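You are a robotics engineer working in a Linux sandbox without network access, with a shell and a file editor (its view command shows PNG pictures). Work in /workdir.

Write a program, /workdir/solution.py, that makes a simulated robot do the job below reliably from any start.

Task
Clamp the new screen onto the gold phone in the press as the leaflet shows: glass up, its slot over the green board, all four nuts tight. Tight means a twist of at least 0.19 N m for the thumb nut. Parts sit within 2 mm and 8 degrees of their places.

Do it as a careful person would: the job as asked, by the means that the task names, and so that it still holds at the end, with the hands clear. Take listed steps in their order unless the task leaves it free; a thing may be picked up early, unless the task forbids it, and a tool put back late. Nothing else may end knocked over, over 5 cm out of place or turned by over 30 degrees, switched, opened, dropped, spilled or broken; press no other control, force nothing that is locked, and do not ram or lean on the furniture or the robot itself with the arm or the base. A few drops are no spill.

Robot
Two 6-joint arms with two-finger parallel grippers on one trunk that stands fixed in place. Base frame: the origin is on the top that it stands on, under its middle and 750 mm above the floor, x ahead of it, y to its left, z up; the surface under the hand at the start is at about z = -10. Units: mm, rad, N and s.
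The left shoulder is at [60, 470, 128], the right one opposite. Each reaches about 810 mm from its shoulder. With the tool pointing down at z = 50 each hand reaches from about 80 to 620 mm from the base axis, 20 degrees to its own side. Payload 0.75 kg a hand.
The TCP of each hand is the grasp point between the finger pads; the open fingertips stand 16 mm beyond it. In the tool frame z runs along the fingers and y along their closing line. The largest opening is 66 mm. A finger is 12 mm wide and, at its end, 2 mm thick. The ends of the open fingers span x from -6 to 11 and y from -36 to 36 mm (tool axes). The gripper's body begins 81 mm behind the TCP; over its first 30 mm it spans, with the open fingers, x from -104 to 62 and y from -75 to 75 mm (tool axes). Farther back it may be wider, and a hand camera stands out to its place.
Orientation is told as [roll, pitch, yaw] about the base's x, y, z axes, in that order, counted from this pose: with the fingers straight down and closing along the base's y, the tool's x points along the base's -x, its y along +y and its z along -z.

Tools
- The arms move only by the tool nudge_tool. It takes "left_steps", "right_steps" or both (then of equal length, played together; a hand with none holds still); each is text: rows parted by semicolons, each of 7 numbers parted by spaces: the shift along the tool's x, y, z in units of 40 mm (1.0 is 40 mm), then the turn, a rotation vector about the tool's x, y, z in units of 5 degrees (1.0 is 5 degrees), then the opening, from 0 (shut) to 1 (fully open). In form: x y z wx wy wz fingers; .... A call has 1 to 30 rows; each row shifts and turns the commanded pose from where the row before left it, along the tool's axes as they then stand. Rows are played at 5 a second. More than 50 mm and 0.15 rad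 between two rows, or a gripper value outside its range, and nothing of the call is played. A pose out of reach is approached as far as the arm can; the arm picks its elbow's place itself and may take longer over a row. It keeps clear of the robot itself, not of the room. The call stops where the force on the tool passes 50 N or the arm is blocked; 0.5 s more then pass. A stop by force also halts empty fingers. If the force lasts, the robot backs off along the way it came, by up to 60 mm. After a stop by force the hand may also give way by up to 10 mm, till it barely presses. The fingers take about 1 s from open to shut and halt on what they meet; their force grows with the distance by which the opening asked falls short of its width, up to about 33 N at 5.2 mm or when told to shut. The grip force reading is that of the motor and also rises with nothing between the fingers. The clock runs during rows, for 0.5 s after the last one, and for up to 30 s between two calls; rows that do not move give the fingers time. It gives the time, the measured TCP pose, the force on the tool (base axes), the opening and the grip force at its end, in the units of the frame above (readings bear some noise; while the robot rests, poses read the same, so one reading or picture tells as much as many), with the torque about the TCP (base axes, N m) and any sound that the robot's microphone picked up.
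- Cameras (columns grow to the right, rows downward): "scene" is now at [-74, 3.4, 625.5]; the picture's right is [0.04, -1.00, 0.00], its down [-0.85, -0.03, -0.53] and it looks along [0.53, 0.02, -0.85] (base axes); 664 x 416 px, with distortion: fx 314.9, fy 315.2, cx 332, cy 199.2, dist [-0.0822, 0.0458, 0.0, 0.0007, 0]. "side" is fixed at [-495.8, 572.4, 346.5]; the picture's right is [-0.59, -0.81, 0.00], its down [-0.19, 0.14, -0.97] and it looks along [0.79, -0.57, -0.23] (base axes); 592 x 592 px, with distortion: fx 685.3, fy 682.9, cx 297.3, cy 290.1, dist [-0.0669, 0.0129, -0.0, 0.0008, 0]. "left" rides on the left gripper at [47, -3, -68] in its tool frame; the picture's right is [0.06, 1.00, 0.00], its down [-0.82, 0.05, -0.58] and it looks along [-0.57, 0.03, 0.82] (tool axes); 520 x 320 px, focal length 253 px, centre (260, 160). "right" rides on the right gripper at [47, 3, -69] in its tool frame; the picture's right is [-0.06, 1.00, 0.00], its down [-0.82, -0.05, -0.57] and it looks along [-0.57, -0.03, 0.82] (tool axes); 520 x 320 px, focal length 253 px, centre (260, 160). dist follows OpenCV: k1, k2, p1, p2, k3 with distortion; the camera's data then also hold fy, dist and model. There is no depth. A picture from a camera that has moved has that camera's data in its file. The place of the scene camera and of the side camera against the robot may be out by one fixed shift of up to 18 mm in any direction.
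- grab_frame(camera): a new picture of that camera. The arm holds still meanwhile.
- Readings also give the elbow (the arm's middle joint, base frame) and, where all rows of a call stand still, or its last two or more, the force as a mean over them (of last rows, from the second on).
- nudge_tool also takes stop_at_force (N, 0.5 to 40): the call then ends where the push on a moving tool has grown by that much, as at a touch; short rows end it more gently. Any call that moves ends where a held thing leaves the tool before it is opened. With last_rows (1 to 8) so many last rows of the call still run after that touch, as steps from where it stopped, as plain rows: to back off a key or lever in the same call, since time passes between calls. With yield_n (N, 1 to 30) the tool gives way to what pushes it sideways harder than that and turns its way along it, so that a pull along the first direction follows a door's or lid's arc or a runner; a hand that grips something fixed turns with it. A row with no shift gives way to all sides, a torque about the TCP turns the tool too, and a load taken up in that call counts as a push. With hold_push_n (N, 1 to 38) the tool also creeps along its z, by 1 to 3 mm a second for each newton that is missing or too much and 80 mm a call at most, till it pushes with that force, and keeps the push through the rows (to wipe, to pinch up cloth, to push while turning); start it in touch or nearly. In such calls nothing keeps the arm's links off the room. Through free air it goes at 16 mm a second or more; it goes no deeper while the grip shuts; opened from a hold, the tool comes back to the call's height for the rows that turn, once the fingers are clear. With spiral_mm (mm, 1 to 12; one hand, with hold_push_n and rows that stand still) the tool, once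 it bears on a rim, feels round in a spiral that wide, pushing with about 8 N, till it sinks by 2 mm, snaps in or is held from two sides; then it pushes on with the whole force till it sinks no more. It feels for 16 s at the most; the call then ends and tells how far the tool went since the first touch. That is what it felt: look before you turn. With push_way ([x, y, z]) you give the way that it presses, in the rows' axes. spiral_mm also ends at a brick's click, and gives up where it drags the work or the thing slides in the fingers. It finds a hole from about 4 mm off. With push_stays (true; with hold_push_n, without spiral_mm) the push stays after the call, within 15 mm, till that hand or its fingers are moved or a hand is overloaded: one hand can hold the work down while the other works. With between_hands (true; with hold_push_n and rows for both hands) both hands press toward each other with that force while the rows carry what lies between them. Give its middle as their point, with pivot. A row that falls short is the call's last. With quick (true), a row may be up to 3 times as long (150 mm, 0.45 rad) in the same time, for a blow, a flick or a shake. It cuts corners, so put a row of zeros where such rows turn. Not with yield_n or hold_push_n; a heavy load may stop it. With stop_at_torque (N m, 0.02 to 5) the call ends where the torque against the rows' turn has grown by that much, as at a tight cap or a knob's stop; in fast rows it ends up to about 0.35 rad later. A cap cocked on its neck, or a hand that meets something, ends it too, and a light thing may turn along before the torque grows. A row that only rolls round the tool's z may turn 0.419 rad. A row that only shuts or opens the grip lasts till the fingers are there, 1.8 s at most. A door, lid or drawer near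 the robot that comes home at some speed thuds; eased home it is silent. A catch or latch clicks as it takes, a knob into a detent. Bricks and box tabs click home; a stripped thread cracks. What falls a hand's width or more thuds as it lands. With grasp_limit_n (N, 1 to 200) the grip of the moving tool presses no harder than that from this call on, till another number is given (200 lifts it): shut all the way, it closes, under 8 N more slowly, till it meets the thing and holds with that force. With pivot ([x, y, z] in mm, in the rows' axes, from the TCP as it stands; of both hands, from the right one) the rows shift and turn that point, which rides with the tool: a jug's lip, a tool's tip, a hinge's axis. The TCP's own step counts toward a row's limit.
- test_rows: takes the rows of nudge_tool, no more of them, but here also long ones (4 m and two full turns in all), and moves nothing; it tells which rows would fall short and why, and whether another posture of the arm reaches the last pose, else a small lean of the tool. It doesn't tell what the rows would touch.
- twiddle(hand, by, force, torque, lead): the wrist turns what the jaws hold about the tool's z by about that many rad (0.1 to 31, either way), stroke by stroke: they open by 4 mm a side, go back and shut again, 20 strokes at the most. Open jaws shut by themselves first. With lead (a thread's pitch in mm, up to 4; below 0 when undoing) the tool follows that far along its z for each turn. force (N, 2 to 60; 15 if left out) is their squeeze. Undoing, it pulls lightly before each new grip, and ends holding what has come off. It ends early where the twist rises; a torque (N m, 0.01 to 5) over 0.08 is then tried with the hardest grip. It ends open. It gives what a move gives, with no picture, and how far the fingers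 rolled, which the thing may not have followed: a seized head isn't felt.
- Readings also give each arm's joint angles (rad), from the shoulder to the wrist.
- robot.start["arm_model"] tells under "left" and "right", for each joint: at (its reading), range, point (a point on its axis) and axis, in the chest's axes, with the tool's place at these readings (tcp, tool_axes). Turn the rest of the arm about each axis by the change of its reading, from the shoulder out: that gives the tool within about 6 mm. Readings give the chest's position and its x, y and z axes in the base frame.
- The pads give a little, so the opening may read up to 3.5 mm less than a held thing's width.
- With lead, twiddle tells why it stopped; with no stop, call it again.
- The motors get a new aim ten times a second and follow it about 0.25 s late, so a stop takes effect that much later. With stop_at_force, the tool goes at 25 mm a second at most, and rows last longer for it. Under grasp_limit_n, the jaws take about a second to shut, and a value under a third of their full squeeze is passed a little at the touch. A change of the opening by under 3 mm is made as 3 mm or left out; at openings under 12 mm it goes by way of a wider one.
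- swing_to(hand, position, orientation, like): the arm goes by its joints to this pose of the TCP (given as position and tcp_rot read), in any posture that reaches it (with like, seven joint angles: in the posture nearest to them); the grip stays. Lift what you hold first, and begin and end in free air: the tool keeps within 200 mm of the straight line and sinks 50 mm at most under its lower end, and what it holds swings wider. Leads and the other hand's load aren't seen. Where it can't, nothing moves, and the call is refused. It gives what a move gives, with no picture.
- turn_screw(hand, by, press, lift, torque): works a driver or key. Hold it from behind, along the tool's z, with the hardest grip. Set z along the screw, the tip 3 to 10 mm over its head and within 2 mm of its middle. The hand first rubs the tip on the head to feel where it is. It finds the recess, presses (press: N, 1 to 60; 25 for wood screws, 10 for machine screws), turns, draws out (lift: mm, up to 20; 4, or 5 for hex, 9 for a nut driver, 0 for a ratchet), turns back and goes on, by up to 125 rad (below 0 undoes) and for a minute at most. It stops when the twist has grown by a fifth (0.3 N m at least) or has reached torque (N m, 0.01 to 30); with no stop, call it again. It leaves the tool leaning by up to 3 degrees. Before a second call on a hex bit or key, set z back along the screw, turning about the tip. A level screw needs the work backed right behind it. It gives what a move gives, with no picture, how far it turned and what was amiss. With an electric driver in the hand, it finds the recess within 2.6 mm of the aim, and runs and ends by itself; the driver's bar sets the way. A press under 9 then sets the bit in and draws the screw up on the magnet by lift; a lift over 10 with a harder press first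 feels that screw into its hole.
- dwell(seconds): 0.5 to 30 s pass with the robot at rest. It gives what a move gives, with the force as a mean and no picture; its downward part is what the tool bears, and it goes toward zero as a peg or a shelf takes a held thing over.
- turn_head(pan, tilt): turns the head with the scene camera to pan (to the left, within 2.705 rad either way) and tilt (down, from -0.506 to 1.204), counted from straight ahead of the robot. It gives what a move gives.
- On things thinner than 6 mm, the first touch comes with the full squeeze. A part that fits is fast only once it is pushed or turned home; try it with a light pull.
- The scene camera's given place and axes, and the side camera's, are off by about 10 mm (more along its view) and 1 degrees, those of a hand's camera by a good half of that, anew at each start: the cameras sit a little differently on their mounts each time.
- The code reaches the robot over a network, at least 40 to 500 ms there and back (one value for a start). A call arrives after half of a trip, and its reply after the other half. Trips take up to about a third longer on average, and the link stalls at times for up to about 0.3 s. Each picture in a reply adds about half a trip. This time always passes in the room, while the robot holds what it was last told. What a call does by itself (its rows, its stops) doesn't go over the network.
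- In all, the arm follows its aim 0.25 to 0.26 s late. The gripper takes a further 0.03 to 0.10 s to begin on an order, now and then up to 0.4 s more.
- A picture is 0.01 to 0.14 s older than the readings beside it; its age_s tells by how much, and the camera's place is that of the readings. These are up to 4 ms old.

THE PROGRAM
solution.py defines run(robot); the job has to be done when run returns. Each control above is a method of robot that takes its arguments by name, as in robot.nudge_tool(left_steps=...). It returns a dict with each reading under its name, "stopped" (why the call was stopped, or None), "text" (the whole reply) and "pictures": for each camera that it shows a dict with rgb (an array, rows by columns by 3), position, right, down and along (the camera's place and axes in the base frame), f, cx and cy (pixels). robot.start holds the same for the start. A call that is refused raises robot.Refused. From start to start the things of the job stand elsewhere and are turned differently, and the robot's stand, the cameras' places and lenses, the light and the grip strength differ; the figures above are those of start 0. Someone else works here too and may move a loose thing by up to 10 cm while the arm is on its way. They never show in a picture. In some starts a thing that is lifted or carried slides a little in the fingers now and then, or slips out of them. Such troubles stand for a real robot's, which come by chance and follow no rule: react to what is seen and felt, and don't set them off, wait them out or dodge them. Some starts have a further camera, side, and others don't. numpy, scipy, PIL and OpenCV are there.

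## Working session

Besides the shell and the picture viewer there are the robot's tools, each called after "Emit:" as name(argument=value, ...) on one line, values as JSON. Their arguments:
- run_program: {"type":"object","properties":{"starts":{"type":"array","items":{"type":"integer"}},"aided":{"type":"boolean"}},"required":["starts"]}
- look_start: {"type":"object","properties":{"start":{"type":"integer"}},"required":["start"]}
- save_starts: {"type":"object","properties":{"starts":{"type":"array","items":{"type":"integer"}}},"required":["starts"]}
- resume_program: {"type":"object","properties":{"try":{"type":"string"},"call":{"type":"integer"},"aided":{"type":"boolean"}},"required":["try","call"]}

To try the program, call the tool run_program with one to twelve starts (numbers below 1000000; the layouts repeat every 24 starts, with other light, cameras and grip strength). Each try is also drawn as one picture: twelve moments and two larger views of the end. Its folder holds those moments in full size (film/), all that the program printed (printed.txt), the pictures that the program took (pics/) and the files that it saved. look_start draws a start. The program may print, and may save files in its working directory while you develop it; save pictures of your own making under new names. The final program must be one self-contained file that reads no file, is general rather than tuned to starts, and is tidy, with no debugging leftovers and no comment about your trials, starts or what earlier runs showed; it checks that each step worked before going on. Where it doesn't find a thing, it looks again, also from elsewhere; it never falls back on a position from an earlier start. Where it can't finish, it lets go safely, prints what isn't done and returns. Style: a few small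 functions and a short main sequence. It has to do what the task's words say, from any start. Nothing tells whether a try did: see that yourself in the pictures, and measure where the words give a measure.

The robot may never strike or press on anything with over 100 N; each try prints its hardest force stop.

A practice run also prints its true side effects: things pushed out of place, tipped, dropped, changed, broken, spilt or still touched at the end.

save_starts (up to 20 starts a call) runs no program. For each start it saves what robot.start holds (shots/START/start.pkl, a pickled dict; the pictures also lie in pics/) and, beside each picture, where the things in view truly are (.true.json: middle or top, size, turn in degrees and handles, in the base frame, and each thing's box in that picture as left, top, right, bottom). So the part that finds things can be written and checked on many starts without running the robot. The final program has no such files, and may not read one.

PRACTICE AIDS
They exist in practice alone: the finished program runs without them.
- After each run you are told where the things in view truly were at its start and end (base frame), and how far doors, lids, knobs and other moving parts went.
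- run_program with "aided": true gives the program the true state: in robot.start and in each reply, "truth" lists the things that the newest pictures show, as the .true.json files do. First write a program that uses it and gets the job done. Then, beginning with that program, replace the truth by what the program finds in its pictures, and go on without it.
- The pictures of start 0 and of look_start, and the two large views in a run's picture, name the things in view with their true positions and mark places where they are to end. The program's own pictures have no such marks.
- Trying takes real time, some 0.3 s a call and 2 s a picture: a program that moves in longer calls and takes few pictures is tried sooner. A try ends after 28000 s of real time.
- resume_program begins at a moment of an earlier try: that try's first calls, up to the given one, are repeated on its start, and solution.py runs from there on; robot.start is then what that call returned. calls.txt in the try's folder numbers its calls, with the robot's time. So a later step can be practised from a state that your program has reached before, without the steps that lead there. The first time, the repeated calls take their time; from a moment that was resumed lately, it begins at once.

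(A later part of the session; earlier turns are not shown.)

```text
truly, at the start (base frame, mm): press base middle [229.0, 64.0, 30.0], turned 1.0 degrees; brass peg middle [393.0, 203.0, 12.0], turned 178.0 degrees; brass peg middle [238.0, 329.0, 12.0], turned 163.0 degrees; brass peg middle [342.0, 203.0, 12.0], turned -86.0 degrees; brass peg middle [408.0, 243.0, 12.0], turned 33.0 degrees; brass peg middle [449.0, 234.0, 12.0], turned 170.0 degrees; brass peg middle [396.0, -215.0, 12.0], turned -163.0 degrees; gold phone middle [128.0, -81.0, -1.0], turned 50.0 degrees; new screen middle [268.0, -210.0, 7.0], turned 25.0 degrees; blue rubber pad middle [161.0, -328.0, -2.0], turned -170.0 degrees; pressure plate middle [448.0, -315.0, 0.0], turned 41.0 degrees; red clamp bar middle [304.0, -66.0, 0.0], turned -92.0 degrees; red clamp bar middle [452.0, -101.0, 0.0], turned -3.0 degrees; yellow washer middle [408.0, 342.0, -2.0], turned 131.0 degrees; yellow washer middle [229.0, 373.0, -2.0], turned -78.0 degrees; yellow washer middle [306.0, 290.0, -2.0], turned 50.0 degrees
truly, at the end (base frame, mm): press base middle [228.0, 65.0, 30.0], turned 1.0 degrees; brass peg middle [276.0, 101.0, 16.0], turned -164.0 degrees; brass peg middle [180.0, 30.0, 16.0], turned -166.0 degrees; brass peg middle [277.0, 31.0, 16.0], turned 134.0 degrees; brass peg middle [162.0, 65.0, 16.0], turned -14.0 degrees; brass peg middle [295.0, 66.0, 16.0], turned 16.0 degrees; brass peg middle [180.0, 99.0, 16.0], turned -164.0 degrees; gold phone middle [229.0, 65.0, 15.0], turned 1.0 degrees; new screen middle [230.0, 66.0, 20.0], turned 1.0 degrees; blue rubber pad middle [230.0, 65.0, 24.0], turned -180.0 degrees; pressure plate middle [230.0, 66.0, 32.0], turned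 -179.0 degrees; red clamp bar middle [258.0, 66.0, 42.0], turned 0.0 degrees; red clamp bar middle [198.0, 65.0, 42.0], turned 1.0 degrees; yellow washer middle [198.0, 18.0, 49.0], turned 71.0 degrees; yellow washer middle [258.0, 112.0, 49.0], turned -94.0 degrees; yellow washer middle [259.0, 19.0, 49.0], turned 78.0 degrees
survey 89 s 0.971 [223.8  65.5  -6.3] [ 698. -630.] -4.1  21
   TROUBLE 293 pick
Looking again: the phone is not where it was.
survey 333 s 0.971 [224.   66.4  -6.5] [ 698. -630.] -4.1  15
   399 pad [ 157. -327.] q0.81 right (-0.15, 35) cost 9.9 RELAY [375.  35.]
   TROUBLE 414 look
Looking again: the pad is not in the hand.
survey 464 s 0.971 [224.1  66.3  -6. ] [ 698. -630.] -4.1  13
   464 pad [ 157. -328.] q0.82 right (-0.15, 35) cost 10.2 RELAY [375.  35.]
   TROUBLE 480 look
Looking again: the pad is not in the hand.
survey 529 s 0.971 [223.8  66.3  -6.2] [ 698. -630.] -4.1  13
   529 pad [ 156. -328.] q0.82 right (-0.15, 35) cost 10.2 RELAY [375.  35.]
   TROUBLE 545 look
Looking again: the pad is not in the hand.
survey 594 s 0.971 [224.   66.4  -6.2] [ 698. -630.] -4.1  13
   594 pad [ 156. -331.] q0.81 right (-0.15, 35) cost 10.3 RELAY [375.  35.]
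   TROUBLE 606 look
Looking again: the pad is not in the hand.
survey 655 s 0.971 [223.8  66.3  -6.2] [ 698. -630.] -4.1  13
   655 pad [ 156. -332.] q0.89 right (-0.15, 35) cost 9.9 RELAY [375.  35.]
   TROUBLE 659 pick
Looking again: the pad is not where it was.
   665 pad [ 160. -331.] q0.94 right (-0.15, 35) cost 9.7 RELAY [375.  35.]
   TROUBLE 1051 hold_down
Looking again: the hand does not bear on the press.
Not done, since a pose is out of the right arm's reach. Parts left to fit: none. The nuts are not all tight.
end: fitted 20 call 1054 t 1929 cpu 192 pe0.3 pe0.4 pe0.8 pe0.5 pe0.1 pe0.2 ph1.7 sc0.7 pa0.9 pl3.6 ba2.7 ba1.4 wa0.3 wa1.7 wa1.2 wa0.4 nu0.4 nu0.7 nu0.4 nu0.6

start 4: the program ran to its end; ended at 2186 s after 1166 calls; force stops 0; side effects: none; picture: runs/029_start4/film.png
truly, at the start (base frame, mm): press base middle [245.0, -78.0, 29.0], turned -95.0 degrees; brass peg middle [429.0, 153.0, 10.0], turned -156.0 degrees; brass peg middle [128.0, 207.0, 10.0], turned -93.0 degrees; brass peg middle [332.0, 102.0, 10.0], turned 103.0 degrees; brass peg middle [100.0, 74.0, 10.0], turned 91.0 degrees; brass peg middle [369.0, 1.0, 10.0], turned -179.0 degrees; brass peg middle [322.0, 151.0, 10.0], turned -160.0 degrees; gold phone middle [325.0, -245.0, -5.0], turned -27.0 degrees; new screen middle [126.0, -258.0, 3.0], turned -3.0 degrees; blue rubber pad middle [210.0, -558.0, -6.0], turned -91.0 degrees; pressure plate middle [408.0, -482.0, -4.0], turned -1.0 degrees; red clamp bar middle [365.0, -105.0, -4.0], turned -8.0 degrees; red clamp bar middle [64.0, -112.0, -4.0], turned 65.0 degrees; yellow washer middle [295.0, 245.0, -6.0], turned -149.0 degrees; yellow washer middle [432.0, -66.0, -6.0], turned -31.0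 degrees; yellow washer middle [93.0, 13.0, -6.0], turned 161.0 degrees
truly, at the end (base frame, mm): press base middle [241.0, -68.0, 29.0], turned -98.0 degrees; brass peg middle [197.0, -115.0, 14.0], turned -64.0 degrees; brass peg middle [251.0, 3.0, 14.0], turned -84.0 degrees; brass peg middle [211.0, -11.0, 14.0], turned 37.0 degrees; brass peg middle [232.0, -140.0, 14.0], turned 49.0 degrees; brass peg middle [272.0, -124.0, 14.0], turned 160.0 degrees; brass peg middle [286.0, -21.0, 14.0], turned -174.0 degrees; gold phone middle [241.0, -68.0, 12.0], turned 83.0 degrees; new screen middle [241.0, -67.0, 18.0], turned 82.0 degrees; blue rubber pad middle [242.0, -68.0, 22.0], turned 83.0 degrees; pressure plate middle [241.0, -70.0, 30.0], turned 83.0 degrees; red clamp bar middle [245.0, -36.0, 41.0], turned -97.0 degrees; red clamp bar middle [237.0, -100.0, 41.0], turned 83.0 degrees; yellow washer middle [195.0, -30.0, 49.0], turned 122.0 degrees; yellow washer middle [287.0, -106.0, 49.0], turned -14.0 degrees; yellow washer middle [295.0, -43.0, 49.0], turned -95.0 degrees
survey 87 s 1.045 [243.2 -78.8  -9.2] [ 632. -728.] -5.5  21
   324 pad [ 202. -557.] q1.00 right (0, -35) cost 10.1 RELAY [ 305. -245.]
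   TROUBLE 330 pick
Looking again: the pad is not where it was.
   335 pad [ 203. -576.] q0.58 right (0.3, -35) cost 11.5 RELAY [ 340. -210.]
   TROUBLE 338 pick
Looking again: the pad is not where it was.
   TROUBLE 578 fit_in
Looking again: the press is not where it was.
   TROUBLE 705 confirm
Looking again: the nut does not lie on its seat.
   TROUBLE 729 fit_in
Looking again: the press is not where it was.
   !! stopped 986 nudge_tool stopped in row 3 (right hand): the held thing left the tool; the commanded pose is now the measured one
   TROUBLE 986 tighten
Looking again: the fingers lost a nut.
   !! stopped 1034 nudge_tool stopped in row 3 (right hand): the held thing left the tool; the commanded pose is now the measured one
   TROUBLE 1034 tighten
Looking again: the fingers lost a nut.
   !! stopped 1060 nudge_tool stopped in row 2 (right hand): the held thing left the tool; the commanded pose is now the measured one
   TROUBLE 1060 tighten
Looking again: the fingers lost a nut.
   !! stopped 1110 nudge_tool stopped in row 3 (right hand): the held thing left the tool; the commanded pose is now the measured one
   TROUBLE 1110 tighten
Looking again: the fingers lost a nut.
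   !! stopped 1136 nudge_tool stopped in row 3 (right hand): the held thing left the tool; the commanded pose is now the measured one
   TROUBLE 1136 tighten
Looking again: the fingers lost a nut.
The screen is clamped and all four nuts are tight.
end: fitted 20 call 1166 t 3705 cpu 123 pe0.1 pe0.6 pe0.4 pe0.4 pe0.3 pe0.1 ph0.7 sc1.8 pe0.5 pa2.0 pl2.5 ba1.2 ba1.1 wa0.8 wa0.3 wa1.4 wa1.2 nu0.7 nu0.5 nu0.2 nu0.5

start 6: the program ran to its end; ended at 1014 s after 450 calls; force stops 1, the hardest at 50 N; side effects: none; picture: runs/029_start6/film.png
truly, at the start (base frame, mm): press base middle [258.0, -45.0, 32.0], turned 5.0 degrees; brass peg middle [322.0, 207.0, 15.0], turned 165.0 degrees; brass peg middle [407.0, -41.0, 15.0], turned -118.0 degrees; brass peg middle [419.0, 301.0, 15.0], turned 149.0 degrees; brass peg middle [371.0, 32.0, 15.0], turned 150.0 degrees; brass peg middle [476.0, -90.0, 15.0], turned 154.0 degrees; brass peg middle [338.0, 65.0, 15.0], turned 84.0 degrees; gold phone middle [175.0, -193.0, 2.0], turned -139.0 degrees; new screen middle [235.0, -317.0, 11.0], turned 3.0 degrees; blue rubber pad middle [308.0, -542.0, 1.0], turned 59.0 degrees; pressure plate middle [415.0, -454.0, 3.0], turned 100.0 degrees; red clamp bar middle [415.0, -167.0, 3.0], turned -1.0 degrees; red clamp bar middle [468.0, -302.0, 3.0], turned -113.0 degrees; yellow washer middle [173.0, 237.0, 1.0], turned -22.0 degrees; yellow washer middle [410.0, 178.0, 1.0], turned -94.0 degrees; yellow washer middle [401.0, 112.0, 1.0], turned -142.0 degrees
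truly, at the end (base frame, mm): press base middle [259.0, -45.0, 32.0], turned 5.0 degrees; brass peg middle [343.0, 155.0, 4.0], turned 77.0 degrees; brass peg middle [323.0, -39.0, 19.0], turned -119.0 degrees; brass peg middle [194.0, -50.0, 19.0], turned 83.0 degrees; brass peg middle [265.0, -145.0, 4.0], turned -91.0 degrees; brass peg middle [394.0, -153.0, 4.0], turned 142.0 degrees; brass peg middle [215.0, -83.0, 19.0], turned -72.0 degrees; gold phone middle [175.0, -193.0, 2.0], turned -139.0 degrees; new screen middle [235.0, -317.0, 11.0], turned 3.0 degrees; blue rubber pad middle [308.0, -542.0, 1.0], turned 59.0 degrees; pressure plate middle [415.0, -454.0, 3.0], turned 100.0 degrees; red clamp bar middle [415.0, -167.0, 3.0], turned -1.0 degrees; red clamp bar middle [468.0, -302.0, 3.0], turned -113.0 degrees; yellow washer middle [173.0, 237.0, 1.0], turned -22.0 degrees; yellow washer middle [410.0, 178.0, 1.0], turned -94.0 degrees; yellow washer middle [401.0, 112.0, 1.0], turned -142.0 degrees
survey 87 s 0.948 [258.2 -41.7  -2.4] [ 770. -643.] 3.0  21
   !! stopped 233 nudge_tool stopped in row 1 (right hand): the force on the tool passed its limit at 50 N (the readings are from after the stop); the commanded pose is now the measured one
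   TROUBLE 268 confirm
Looking again: the peg does not lie on its seat.
   TROUBLE 305 pick
Looking again: the peg is not where it was.
   TROUBLE 313 pick
Looking again: the peg is not where it was.
   TROUBLE 321 pick
Looking again: the peg is not where it was.
   326 toppled peg [125. -66.] q0.70 right (0, 0) cost 2.0 RELAY [ 251. -140.]
   371 toppled peg [234. 364.] q0.52 left (-0.3, 0) cost 11.6 RELAY [ 251. -140.]
   TROUBLE 379 pick
Looking again: the peg is not where it was.
   TROUBLE 388 pick
Looking again: the peg is not where it was.
   393 toppled peg [233.  -5.] q0.78 right (0.3, 0) cost 14.1 RELAY [ 251. -140.]
   TROUBLE 395 pick
Looking again: the peg is not where it was.
   399 toppled peg [232.  -5.] q0.71 right (-0.15, 0) cost 15.5 RELAY [ 251. -140.]
   TROUBLE 401 pick
Looking again: the peg is not where it was.
   TROUBLE 405 next_move
Looking again: no grasp takes a peg to its place.
   409 toppled peg [232.  -5.] q0.74 right (-0.15, 0) cost 14.9 RELAY [ 251. -140.]
   TROUBLE 411 pick
Looking again: the peg is not where it was.
   415 toppled peg [233.  -5.] q0.76 right (0.3, 0) cost 14.4 RELAY [ 251. -140.]
   TROUBLE 447 pick
Not done, since the peg is not where it was. Parts left to fit: peg, phone, screen, pad, plate, bar, washer, nut. The nuts are not all tight.
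end: fitted 3 call 450 t 1085 cpu 182 pe0.3 pe0.3 pe0.5 pe0.2 pe0.6 pe0.1

start 7: the program ran to its end; ended at 743 s after 387 calls; force stops 0; side effects: press peg4 on the floor; picture: runs/029_start7/film.png
truly, at the start (base frame, mm): press base middle [275.0, -86.0, 37.0], turned -98.0 degrees; brass peg middle [132.0, -196.0, 18.0], turned 50.0 degrees; brass peg middle [169.0, 45.0, 18.0], turned 120.0 degrees; brass peg middle [357.0, 94.0, 18.0], turned -45.0 degrees; brass peg middle [400.0, 111.0, 18.0], turned 163.0 degrees; brass peg middle [142.0, 114.0, 18.0], turned 112.0 degrees; brass peg middle [354.0, -223.0, 18.0], turned 138.0 degrees; gold phone middle [40.0, -139.0, 4.0], turned -83.0 degrees; new screen middle [206.0, -330.0, 12.0], turned 6.0 degrees; blue rubber pad middle [248.0, -496.0, 3.0], turned 109.0 degrees; pressure plate middle [516.0, -495.0, 5.0], turned -145.0 degrees; red clamp bar middle [381.0, -95.0, 5.0], turned -6.0 degrees; red clamp bar middle [408.0, -281.0, 5.0], turned -1.0 degrees; yellow washer middle [219.0, -232.0, 3.0], turned 89.0 degrees; yellow washer middle [92.0, 190.0, 3.0], turned 60.0 degrees; yellow washer middle [289.0, 221.0, 3.0], turned -103.0 degrees
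truly, at the end (base frame, mm): press base middle [277.0, -83.0, 37.0], turned -97.0 degrees; brass peg middle [187.0, -308.0, 6.0], turned 98.0 degrees; brass peg middle [307.0, -139.0, 22.0], turned 103.0 degrees; brass peg middle [225.0, -305.0, 6.0], turned 96.0 degrees; brass peg middle [261.0, -242.0, 6.0], turned -45.0 degrees; brass peg middle [69.0, -482.0, -734.0], turned 165.0 degrees; brass peg middle [287.0, 51.0, 6.0], turned -178.0 degrees; gold phone middle [126.0, -137.0, 4.0], turned -89.0 degrees; new screen middle [207.0, -373.0, 8.0], turned -33.0 degrees; blue rubber pad middle [248.0, -496.0, 3.0], turned 109.0 degrees; pressure plate middle [516.0, -495.0, 5.0], turned -145.0 degrees; red clamp bar middle [381.0, -95.0, 5.0], turned -6.0 degrees; red clamp bar middle [408.0, -281.0, 5.0], turned -1.0 degrees; yellow washer middle [219.0, -232.0, 3.0], turned 89.0 degrees; yellow washer middle [92.0, 190.0, 3.0], turned 60.0 degrees; yellow washer middle [289.0, 221.0, 3.0], turned -103.0 degrees
survey 87 s 1.038 [276.9 -85.6  -0.7] [ 698. -695.] -1.7  21
   TROUBLE 249 fit_in
Looking again: the press is not where it was.
   TROUBLE 318 fit_in
Looking again: the press is not where it was.
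   TROUBLE 333 pick
Looking again: the peg is not where it was.
   TROUBLE 341 pick
Looking again: the peg is not where it was.
   TROUBLE 348 pick
Looking again: the peg is not where it was.
   TROUBLE 352 next_move
Looking again: no grasp takes a peg to its place.
   TROUBLE 358 pick
Looking again: the peg is not where it was.
   TROUBLE 375 fit_in
Not done, since the press is not where it was. Parts left to fit: peg, phone, screen, pad, plate, bar, washer, nut. The nuts are not all tight.
end: fitted 1 call 387 t 931 cpu 203 pe0.3 pe0.1 pe0.6 pe0.4 pe0.4 pe0.2

start 8: the program ran to its end; ended at 1098 s after 541 calls; force stops 0; side effects: none; picture: runs/029_start8/film.png
truly, at the start (base frame, mm): press base middle [288.0, -22.0, 31.0], turned -91.0 degrees; brass peg middle [474.0, 194.0, 14.0], turned 121.0 degrees; brass peg middle [404.0, -67.0, 14.0], turned 38.0 degrees; brass peg middle [180.0, -59.0, 14.0], turned 40.0 degrees; brass peg middle [148.0, 68.0, 14.0], turned -78.0 degrees; brass peg middle [351.0, 161.0, 14.0], turned -115.0 degrees; brass peg middle [355.0, 103.0, 14.0], turned -170.0 degrees; gold phone middle [350.0, -178.0, 1.0], turned -13.0 degrees; new screen middle [224.0, -317.0, 9.0], turned 36.0 degrees; blue rubber pad middle [259.0, -457.0, 0.0], turned 161.0 degrees; pressure plate middle [485.0, -408.0, 1.0], turned -52.0 degrees; red clamp bar middle [417.0, 8.0, 1.0], turned -135.0 degrees; red clamp bar middle [84.0, -138.0, 1.0], turned 151.0 degrees; yellow washer middle [338.0, -253.0, 0.0], turned -33.0 degrees; yellow washer middle [359.0, 317.0, 0.0], turned -115.0 degrees; yellow washer middle [445.0, 153.0, 0.0], turned 160.0 degrees
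truly, at the end (base frame, mm): press base middle [286.0, -19.0, 31.0], turned -92.0 degrees; brass peg middle [254.0, 29.0, 17.0], turned 25.0 degrees; brass peg middle [284.0, -84.0, 17.0], turned 29.0 degrees; brass peg middle [250.0, -65.0, 17.0], turned 42.0 degrees; brass peg middle [319.0, -68.0, 17.0], turned -92.0 degrees; brass peg middle [289.0, 46.0, 17.0], turned -138.0 degrees; brass peg middle [322.0, 26.0, 17.0], turned -171.0 degrees; gold phone middle [286.0, -20.0, 17.0], turned 88.0 degrees; new screen middle [287.0, -20.0, 21.0], turned 88.0 degrees; blue rubber pad middle [285.0, -20.0, 25.0], turned -92.0 degrees; pressure plate middle [468.0, -344.0, 1.0], turned -52.0 degrees; red clamp bar middle [417.0, 8.0, 1.0], turned -135.0 degrees; red clamp bar middle [84.0, -138.0, 1.0], turned 151.0 degrees; yellow washer middle [338.0, -253.0, 0.0], turned -33.0 degrees; yellow washer middle [359.0, 317.0, 0.0], turned -115.0 degrees; yellow washer middle [445.0, 153.0, 0.0], turned 160.0 degrees
survey 87 s 0.942 [280.1 -23.8  -1.9] [ 764. -600.] 3.1 scr0.80 21
   TROUBLE 246 confirm
Looking again: the peg does not lie on its seat.
   TROUBLE 291 pick
Looking again: the peg is not where it was.
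   TROUBLE 297 pick
Looking again: the peg is not where it was.
   301 toppled peg [234.  53.] q0.73 left (-0.15, 0) cost 11.0 RELAY [375.  -16.2]
   TROUBLE 327 pick
Looking again: the peg is not where it was.
   !! stopped 420 nudge_tool stopped in row 5 (right hand): the held thing left the tool; the commanded pose is now the measured one
   TROUBLE 420 move
Looking again: the right arm was stopped: stopped in row 5 (right hand): the held thing left the tool; the commanded pose is now the measured one.
   TROUBLE 514 pick
Looking again: the plate is not where it was.
   TROUBLE 518 next_move
Looking again: no grasp takes a plate to its place.
   TROUBLE 522 next_move
Looking again: no grasp takes a plate to its place.
   TROUBLE 526 next_move
Looking again: no grasp takes a plate to its place.
   TROUBLE 530 next_move
Looking again: no grasp takes a plate to its place.
   TROUBLE 534 next_move
Looking again: no grasp takes a plate to its place.
   TROUBLE 538 next_move
Not done, since no grasp takes a plate to its place. Parts left to fit: plate, bar, washer, nut. The nuts are not all tight.
end: fitted 9 call 541 t 1343 cpu 285 pe0.2 pe0.4 pe0.3 pe0.2 pe0.3 pe0.4 ph0.7 sc0.9 pa1.6

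start 9: the program ran to its end; ended at 2257 s after 1156 calls; force stops 0; side effects: none; picture: runs/029_start9/film.png
truly, at the start (base frame, mm): press base middle [263.0, -115.0, 33.0], turned -92.0 degrees; brass peg middle [182.0, 129.0, 14.0], turned 165.0 degrees; brass peg middle [427.0, 139.0, 14.0], turned -117.0 degrees; brass peg middle [101.0, 29.0, 14.0], turned -163.0 degrees; brass peg middle [160.0, 93.0, 14.0], turned -137.0 degrees; brass peg middle [399.0, 32.0, 14.0], turned -15.0 degrees; brass peg middle [361.0, -121.0, 14.0], turned 4.0 degrees; gold phone middle [357.0, -282.0, -1.0], turned 128.0 degrees; new screen middle [158.0, -283.0, 6.0], turned 9.0 degrees; blue rubber pad middle [273.0, -496.0, -2.0], turned -17.0 degrees; pressure plate middle [430.0, -539.0, 0.0], turned -143.0 degrees; red clamp bar middle [446.0, -346.0, 0.0], turned 179.0 degrees; red clamp bar middle [410.0, -64.0, 0.0], turned -72.0 degrees; yellow washer middle [108.0, 114.0, -2.0], turned 114.0 degrees; yellow washer middle [378.0, 207.0, -2.0], turned -59.0 degrees; yellow washer middle [446.0, 192.0, -2.0], turned -122.0 degrees
truly, at the end (base frame, mm): press base middle [265.0, -117.0, 33.0], turned -94.0 degrees; brass peg middle [417.0, -31.0, 1.0], turned -12.0 degrees; brass peg middle [269.0, -43.0, 18.0], turned -136.0 degrees; brass peg middle [163.0, -72.0, 1.0], turned -129.0 degrees; brass peg middle [497.0, -447.0, 1.0], turned 30.0 degrees; brass peg middle [222.0, -168.0, 18.0], turned 52.0 degrees; brass peg middle [260.0, -191.0, 18.0], turned -81.0 degrees; gold phone middle [265.0, -117.0, 17.0], turned -93.0 degrees; new screen middle [267.0, -118.0, 22.0], turned -94.0 degrees; blue rubber pad middle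 [264.0, -117.0, 27.0], turned 86.0 degrees; pressure plate middle [264.0, -119.0, 35.0], turned -94.0 degrees; red clamp bar middle [266.0, -83.0, 46.0], turned 86.0 degrees; red clamp bar middle [262.0, -150.0, 46.0], turned -94.0 degrees; yellow washer middle [215.0, -80.0, 54.0], turned -101.0 degrees; yellow washer middle [318.0, -87.0, 54.0], turned -108.0 degrees; yellow washer middle [210.0, -147.0, 54.0], turned -175.0 degrees
survey 89 s 1.076 [ 263.4 -117.1   -5.9] [ 679. -746.] -2.7  21
   TROUBLE 440 fit_in
Looking again: the press is not where it was.
   TROUBLE 467 fit_in
Looking again: the press is not where it was.
   TROUBLE 494 fit_in
Looking again: the press is not where it was.
   TROUBLE 521 fit_in
Looking again: the press is not where it was.
   TROUBLE 548 fit_in
Looking again: the press is not where it was.
   TROUBLE 644 fit_in
Looking again: the press is not where it was.
   TROUBLE 695 fit_in
Looking again: the press is not where it was.
   TROUBLE 753 fit_in
Looking again: the press is not where it was.
   TROUBLE 898 fit_in
Looking again: the press is not where it was.
   TROUBLE 925 fit_in
Looking again: the press is not where it was.
The screen is clamped and all four nuts are tight.
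end: fitted 20 call 1156 t 3049 cpu 127 pe0.4 pe0.5 pe0.5 pe0.4 pe0.7 pe0.5 ph1.0 sc2.6 pa1.4 pl1.7 ba1.0 ba0.9 wa1.4 wa1.0 wa1.6 wa1.5 nu0.3 nu0.4 nu0.4 nu0.5

start 10: the program ran to its end; ended at 824 s after 460 calls; force stops 0; side effects: none; picture: runs/029_start10/film.png
truly, at the start (base frame, mm): press base middle [287.0, 31.0, 31.0], turned -85.0 degrees; brass peg middle [304.0, 224.0, 14.0], turned 170.0 degrees; brass peg middle [167.0, 130.0, 14.0], turned 42.0 degrees; brass peg middle [148.0, -57.0, 14.0], turned -174.0 degrees; brass peg middle [442.0, 164.0, 14.0], turned 46.0 degrees; brass peg middle [199.0, -3.0, 14.0], turned -155.0 degrees; brass peg middle [322.0, 335.0, 14.0], turned -109.0 degrees; gold phone middle [235.0, -147.0, 0.0], turned -4.0 degrees; new screen middle [405.0, -193.0, 9.0], turned 26.0 degrees; blue rubber pad middle [168.0, -331.0, -1.0], turned 26.0 degrees; pressure plate middle [487.0, -346.0, 1.0], turned -153.0 degrees; red clamp bar middle [400.0, 73.0, 1.0], turned 40.0 degrees; red clamp bar middle [381.0, -107.0, 1.0], turned 78.0 degrees; yellow washer middle [384.0, 212.0, -1.0], turned 4.0 degrees; yellow washer middle [59.0, 304.0, -1.0], turned -68.0 degrees; yellow washer middle [158.0, -18.0, -1.0], turned -59.0 degrees
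truly, at the end (base frame, mm): press base middle [285.0, 31.0, 31.0], turned -85.0 degrees; brass peg middle [247.0, 76.0, 17.0], turned 74.0 degrees; brass peg middle [280.0, 96.0, 17.0], turned 63.0 degrees; brass peg middle [319.0, 52.0, 16.0], turned 0.0 degrees; brass peg middle [230.0, -27.0, 15.0], turned -54.0 degrees; brass peg middle [290.0, -35.0, 17.0], turned 105.0 degrees; brass peg middle [160.0, 32.0, 2.0], turned -90.0 degrees; gold phone middle [235.0, -147.0, 0.0], turned -4.0 degrees; new screen middle [405.0, -193.0, 9.0], turned 26.0 degrees; blue rubber pad middle [168.0, -331.0, -1.0], turned 26.0 degrees; pressure plate middle [487.0, -346.0, 1.0], turned -153.0 degrees; red clamp bar middle [400.0, 73.0, 1.0], turned 40.0 degrees; red clamp bar middle [381.0, -107.0, 1.0], turned 78.0 degrees; yellow washer middle [384.0, 212.0, -1.0], turned 4.0 degrees; yellow washer middle [59.0, 304.0, -1.0], turned -68.0 degrees; yellow washer middle [158.0, -18.0, -1.0], turned -59.0 degrees
survey 89 s 0.954 [288.3  29.2  -3.7] [ 776. -536.] 5.5  21
   TROUBLE 170 confirm
Looking again: the peg does not lie on its seat.
   TROUBLE 250 confirm
Looking again: the peg does not lie on its seat.
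Looking again: a pose is out of the left arm's reach.
   TROUBLE 341 pick
Looking again: the peg is not where it was.
   TROUBLE 368 fit_in
Looking again: the press is not where it was.
   TROUBLE 402 fit_in
Looking again: the press is not where it was.
   TROUBLE 417 pick
Looking again: the peg is not where it was.
   TROUBLE 436 fit_in
Looking again: the press is not where it was.
   TROUBLE 451 pick
Looking again: the peg is not where it was.
   TROUBLE 457 pick
Not done, since the peg is not where it was. Parts left to fit: peg, phone, screen, pad, plate, bar, washer, nut. The nuts are not all tight.
end: fitted 3 call 460 t 895 cpu 121 pe0.2 pe0.3 pe0.5

start 11: the program ran to its end; ended at 953 s after 508 calls; force stops 0; side effects: bank board tipped; bank board was pushed out of place; picture: runs/029_start11/film.png
truly, at the start (base frame, mm): press base middle [286.0, -55.0, 34.0], turned -96.0 degrees; brass peg middle [372.0, 201.0, 17.0], turned 140.0 degrees; brass peg middle [434.0, 183.0, 17.0], turned 23.0 degrees; brass peg middle [361.0, 324.0, 17.0], turned -31.0 degrees; brass peg middle [421.0, 240.0, 17.0], turned 142.0 degrees; brass peg middle [167.0, -65.0, 17.0], turned 153.0 degrees; brass peg middle [360.0, 274.0, 17.0], turned 95.0 degrees; gold phone middle [288.0, -218.0, 3.0], turned 174.0 degrees; new screen middle [363.0, -332.0, 11.0], turned -13.0 degrees; blue rubber pad middle [236.0, -452.0, 2.0], turned -129.0 degrees; pressure plate middle [521.0, -481.0, 4.0], turned 35.0 degrees; red clamp bar middle [134.0, -165.0, 4.0], turned 156.0 degrees; red clamp bar middle [425.0, -146.0, 4.0], turned 161.0 degrees; yellow washer middle [395.0, -233.0, 2.0], turned 33.0 degrees; yellow washer middle [392.0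, -38.0, 2.0], turned 37.0 degrees; yellow washer middle [444.0, 29.0, 2.0], turned 151.0 degrees
truly, at the end (base frame, mm): press base middle [286.0, -57.0, 34.0], turned -96.0 degrees; brass peg middle [288.0, 64.0, 5.0], turned -12.0 degrees; brass peg middle [442.0, 405.0, 5.0], turned -11.0 degrees; brass peg middle [278.0, -123.0, 21.0], turned 156.0 degrees; brass peg middle [335.0, 9.0, 19.0], turned -11.0 degrees; brass peg middle [222.0, -113.0, 19.0], turned 32.0 degrees; brass peg middle [293.0, 10.0, 21.0], turned 74.0 degrees; gold phone middle [288.0, -218.0, 3.0], turned 174.0 degrees; new screen middle [363.0, -332.0, 11.0], turned -13.0 degrees; blue rubber pad middle [236.0, -452.0, 2.0], turned -129.0 degrees; pressure plate middle [521.0, -481.0, 4.0], turned 35.0 degrees; red clamp bar middle [134.0, -165.0, 4.0], turned 156.0 degrees; red clamp bar middle [425.0, -146.0, 4.0], turned 161.0 degrees; yellow washer middle [395.0, -233.0, 2.0], turned 33.0 degrees; yellow washer middle [392.0, -38.0, 2.0], turned 37.0 degrees; yellow washer middle [444.0, 29.0, 2.0], turned 151.0 degrees
survey 89 s 0.975 [289.3 -54.1  -0.5] [ 677. -705.] -5.9  21
   TROUBLE 229 confirm
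Looking again: the peg does not lie on its seat.
   TROUBLE 237 pick
Looking again: the peg is not where it was.
   TROUBLE 272 confirm
Looking again: the peg does not lie on its seat.
   TROUBLE 320 confirm
Looking again: the peg does not lie on its seat.
   TROUBLE 366 pick
Looking again: the peg is not where it was.
   TROUBLE 460 pick
Looking again: the peg is not where it was.
   TROUBLE 466 pick
Looking again: the peg is not where it was.
   TROUBLE 473 pick
Looking again: the peg is not where it was.
   TROUBLE 485 pick
Looking again: the peg is not where it was.
   TROUBLE 493 pick
Looking again: the peg is not where it was.
   TROUBLE 499 pick
Looking again: the peg is not where it was.
   TROUBLE 505 pick
Not done, since the peg is not where it was. Parts left to fit: peg, phone, screen, pad, plate, bar, washer, nut. The nuts are not all tight.
end: fitted 2 call 508 t 1016 cpu 139 pe0.3 pe0.6 pe0.1 pe0.1 pe1.8

start 12: the program ran to its end; ended at 1023 s after 445 calls; force stops 0; side effects: none; picture: runs/029_start12/film.png
truly, at the start (base frame, mm): press base middle [254.0, -18.0, 31.0], turned -90.0 degrees; brass peg middle [302.0, 374.0, 12.0], turned -161.0 degrees; brass peg middle [323.0, 211.0, 12.0], turned -137.0 degrees; brass peg middle [112.0, 212.0, 12.0], turned 175.0 degrees; brass peg middle [269.0, 341.0, 12.0], turned 164.0 degrees; brass peg middle [312.0, 93.0, 12.0], turned 161.0 degrees; brass peg middle [144.0, 16.0, 12.0], turned 93.0 degrees; gold phone middle [65.0, -163.0, -3.0], turned -126.0 degrees; new screen middle [236.0, -192.0, 5.0], turned -9.0 degrees; blue rubber pad middle [326.0, -425.0, -4.0], turned 86.0 degrees; pressure plate middle [516.0, -262.0, -2.0], turned -56.0 degrees; red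 clamp bar middle [413.0, -24.0, -2.0], turned -106.0 degrees; red clamp bar middle [380.0, -216.0, -2.0], turned 6.0 degrees; yellow washer middle [386.0, 153.0, -4.0], turned -165.0 degrees; yellow washer middle [93.0, -35.0, -4.0], turned -74.0 degrees; yellow washer middle [331.0, 137.0, -4.0], turned -38.0 degrees
truly, at the end (base frame, mm): press base middle [254.0, -18.0, 31.0], turned -90.0 degrees; brass peg middle [216.0, 36.0, 16.0], turned 62.0 degrees; brass peg middle [293.0, 35.0, 16.0], turned -154.0 degrees; brass peg middle [255.0, 55.0, 16.0], turned -171.0 degrees; brass peg middle [293.0, -71.0, 16.0], turned -86.0 degrees; brass peg middle [216.0, -71.0, 16.0], turned -172.0 degrees; brass peg middle [254.0, -91.0, 16.0], turned 62.0 degrees; gold phone middle [254.0, -18.0, 15.0], turned -90.0 degrees; new screen middle [229.0, -235.0, -4.0], turned -9.0 degrees; blue rubber pad middle [326.0, -425.0, -4.0], turned 86.0 degrees; pressure plate middle [516.0, -262.0, -2.0], turned -56.0 degrees; red clamp bar middle [413.0, -24.0, -2.0], turned -106.0 degrees; red clamp bar middle [380.0, -216.0, -2.0], turned 6.0 degrees; yellow washer middle [386.0, 153.0, -4.0], turned -165.0 degrees; yellow washer middle [93.0, -35.0, -4.0], turned -74.0 degrees; yellow washer middle [331.0, 137.0, -4.0], turned -38.0 degrees
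survey 87 s 1.064 [257.7 -18.2  -7.2] [ 704. -631.] -0.5 scr0.78 21
Looking again: a pose is out of the left arm's reach.
   260 toppled peg [228. 414.] q0.68 left (-0.15, 0) cost 3.0 RELAY [396.3  35. ]
   TROUBLE 263 pick
Looking again: the peg is not where it was.
   TROUBLE 271 pick
Looking again: the peg is not where it was.
   TROUBLE 279 pick
Looking again: the peg is not where it was.
   TROUBLE 287 pick
Looking again: the peg is not where it was.
   TROUBLE 294 pick
Looking again: the peg is not where it was.
   TROUBLE 372 look
Looking again: the screen is not in the hand.
survey 421 s 1.064 [257.7 -18.2  -6.9] [ 704. -631.] -0.5  14
   TROUBLE 421 next_move
Looking again: no grasp takes a screen to its place.
   TROUBLE 426 next_move
Looking again: no grasp takes a screen to its place.
   TROUBLE 430 next_move
Looking again: no grasp takes a screen to its place.
   TROUBLE 434 next_move
Looking again: no grasp takes a screen to its place.
   TROUBLE 438 next_move
Looking again: no grasp takes a screen to its place.
   TROUBLE 442 next_move
Not done, since no grasp takes a screen to its place. Parts left to fit: screen, pad, plate, bar, washer, nut. The nuts are not all tight.
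end: fitted 7 call 445 t 1045 cpu 166 pe0.1 pe0.2 pe0.5 pe0.4 pe0.5 pe0.3 ph0.4
```

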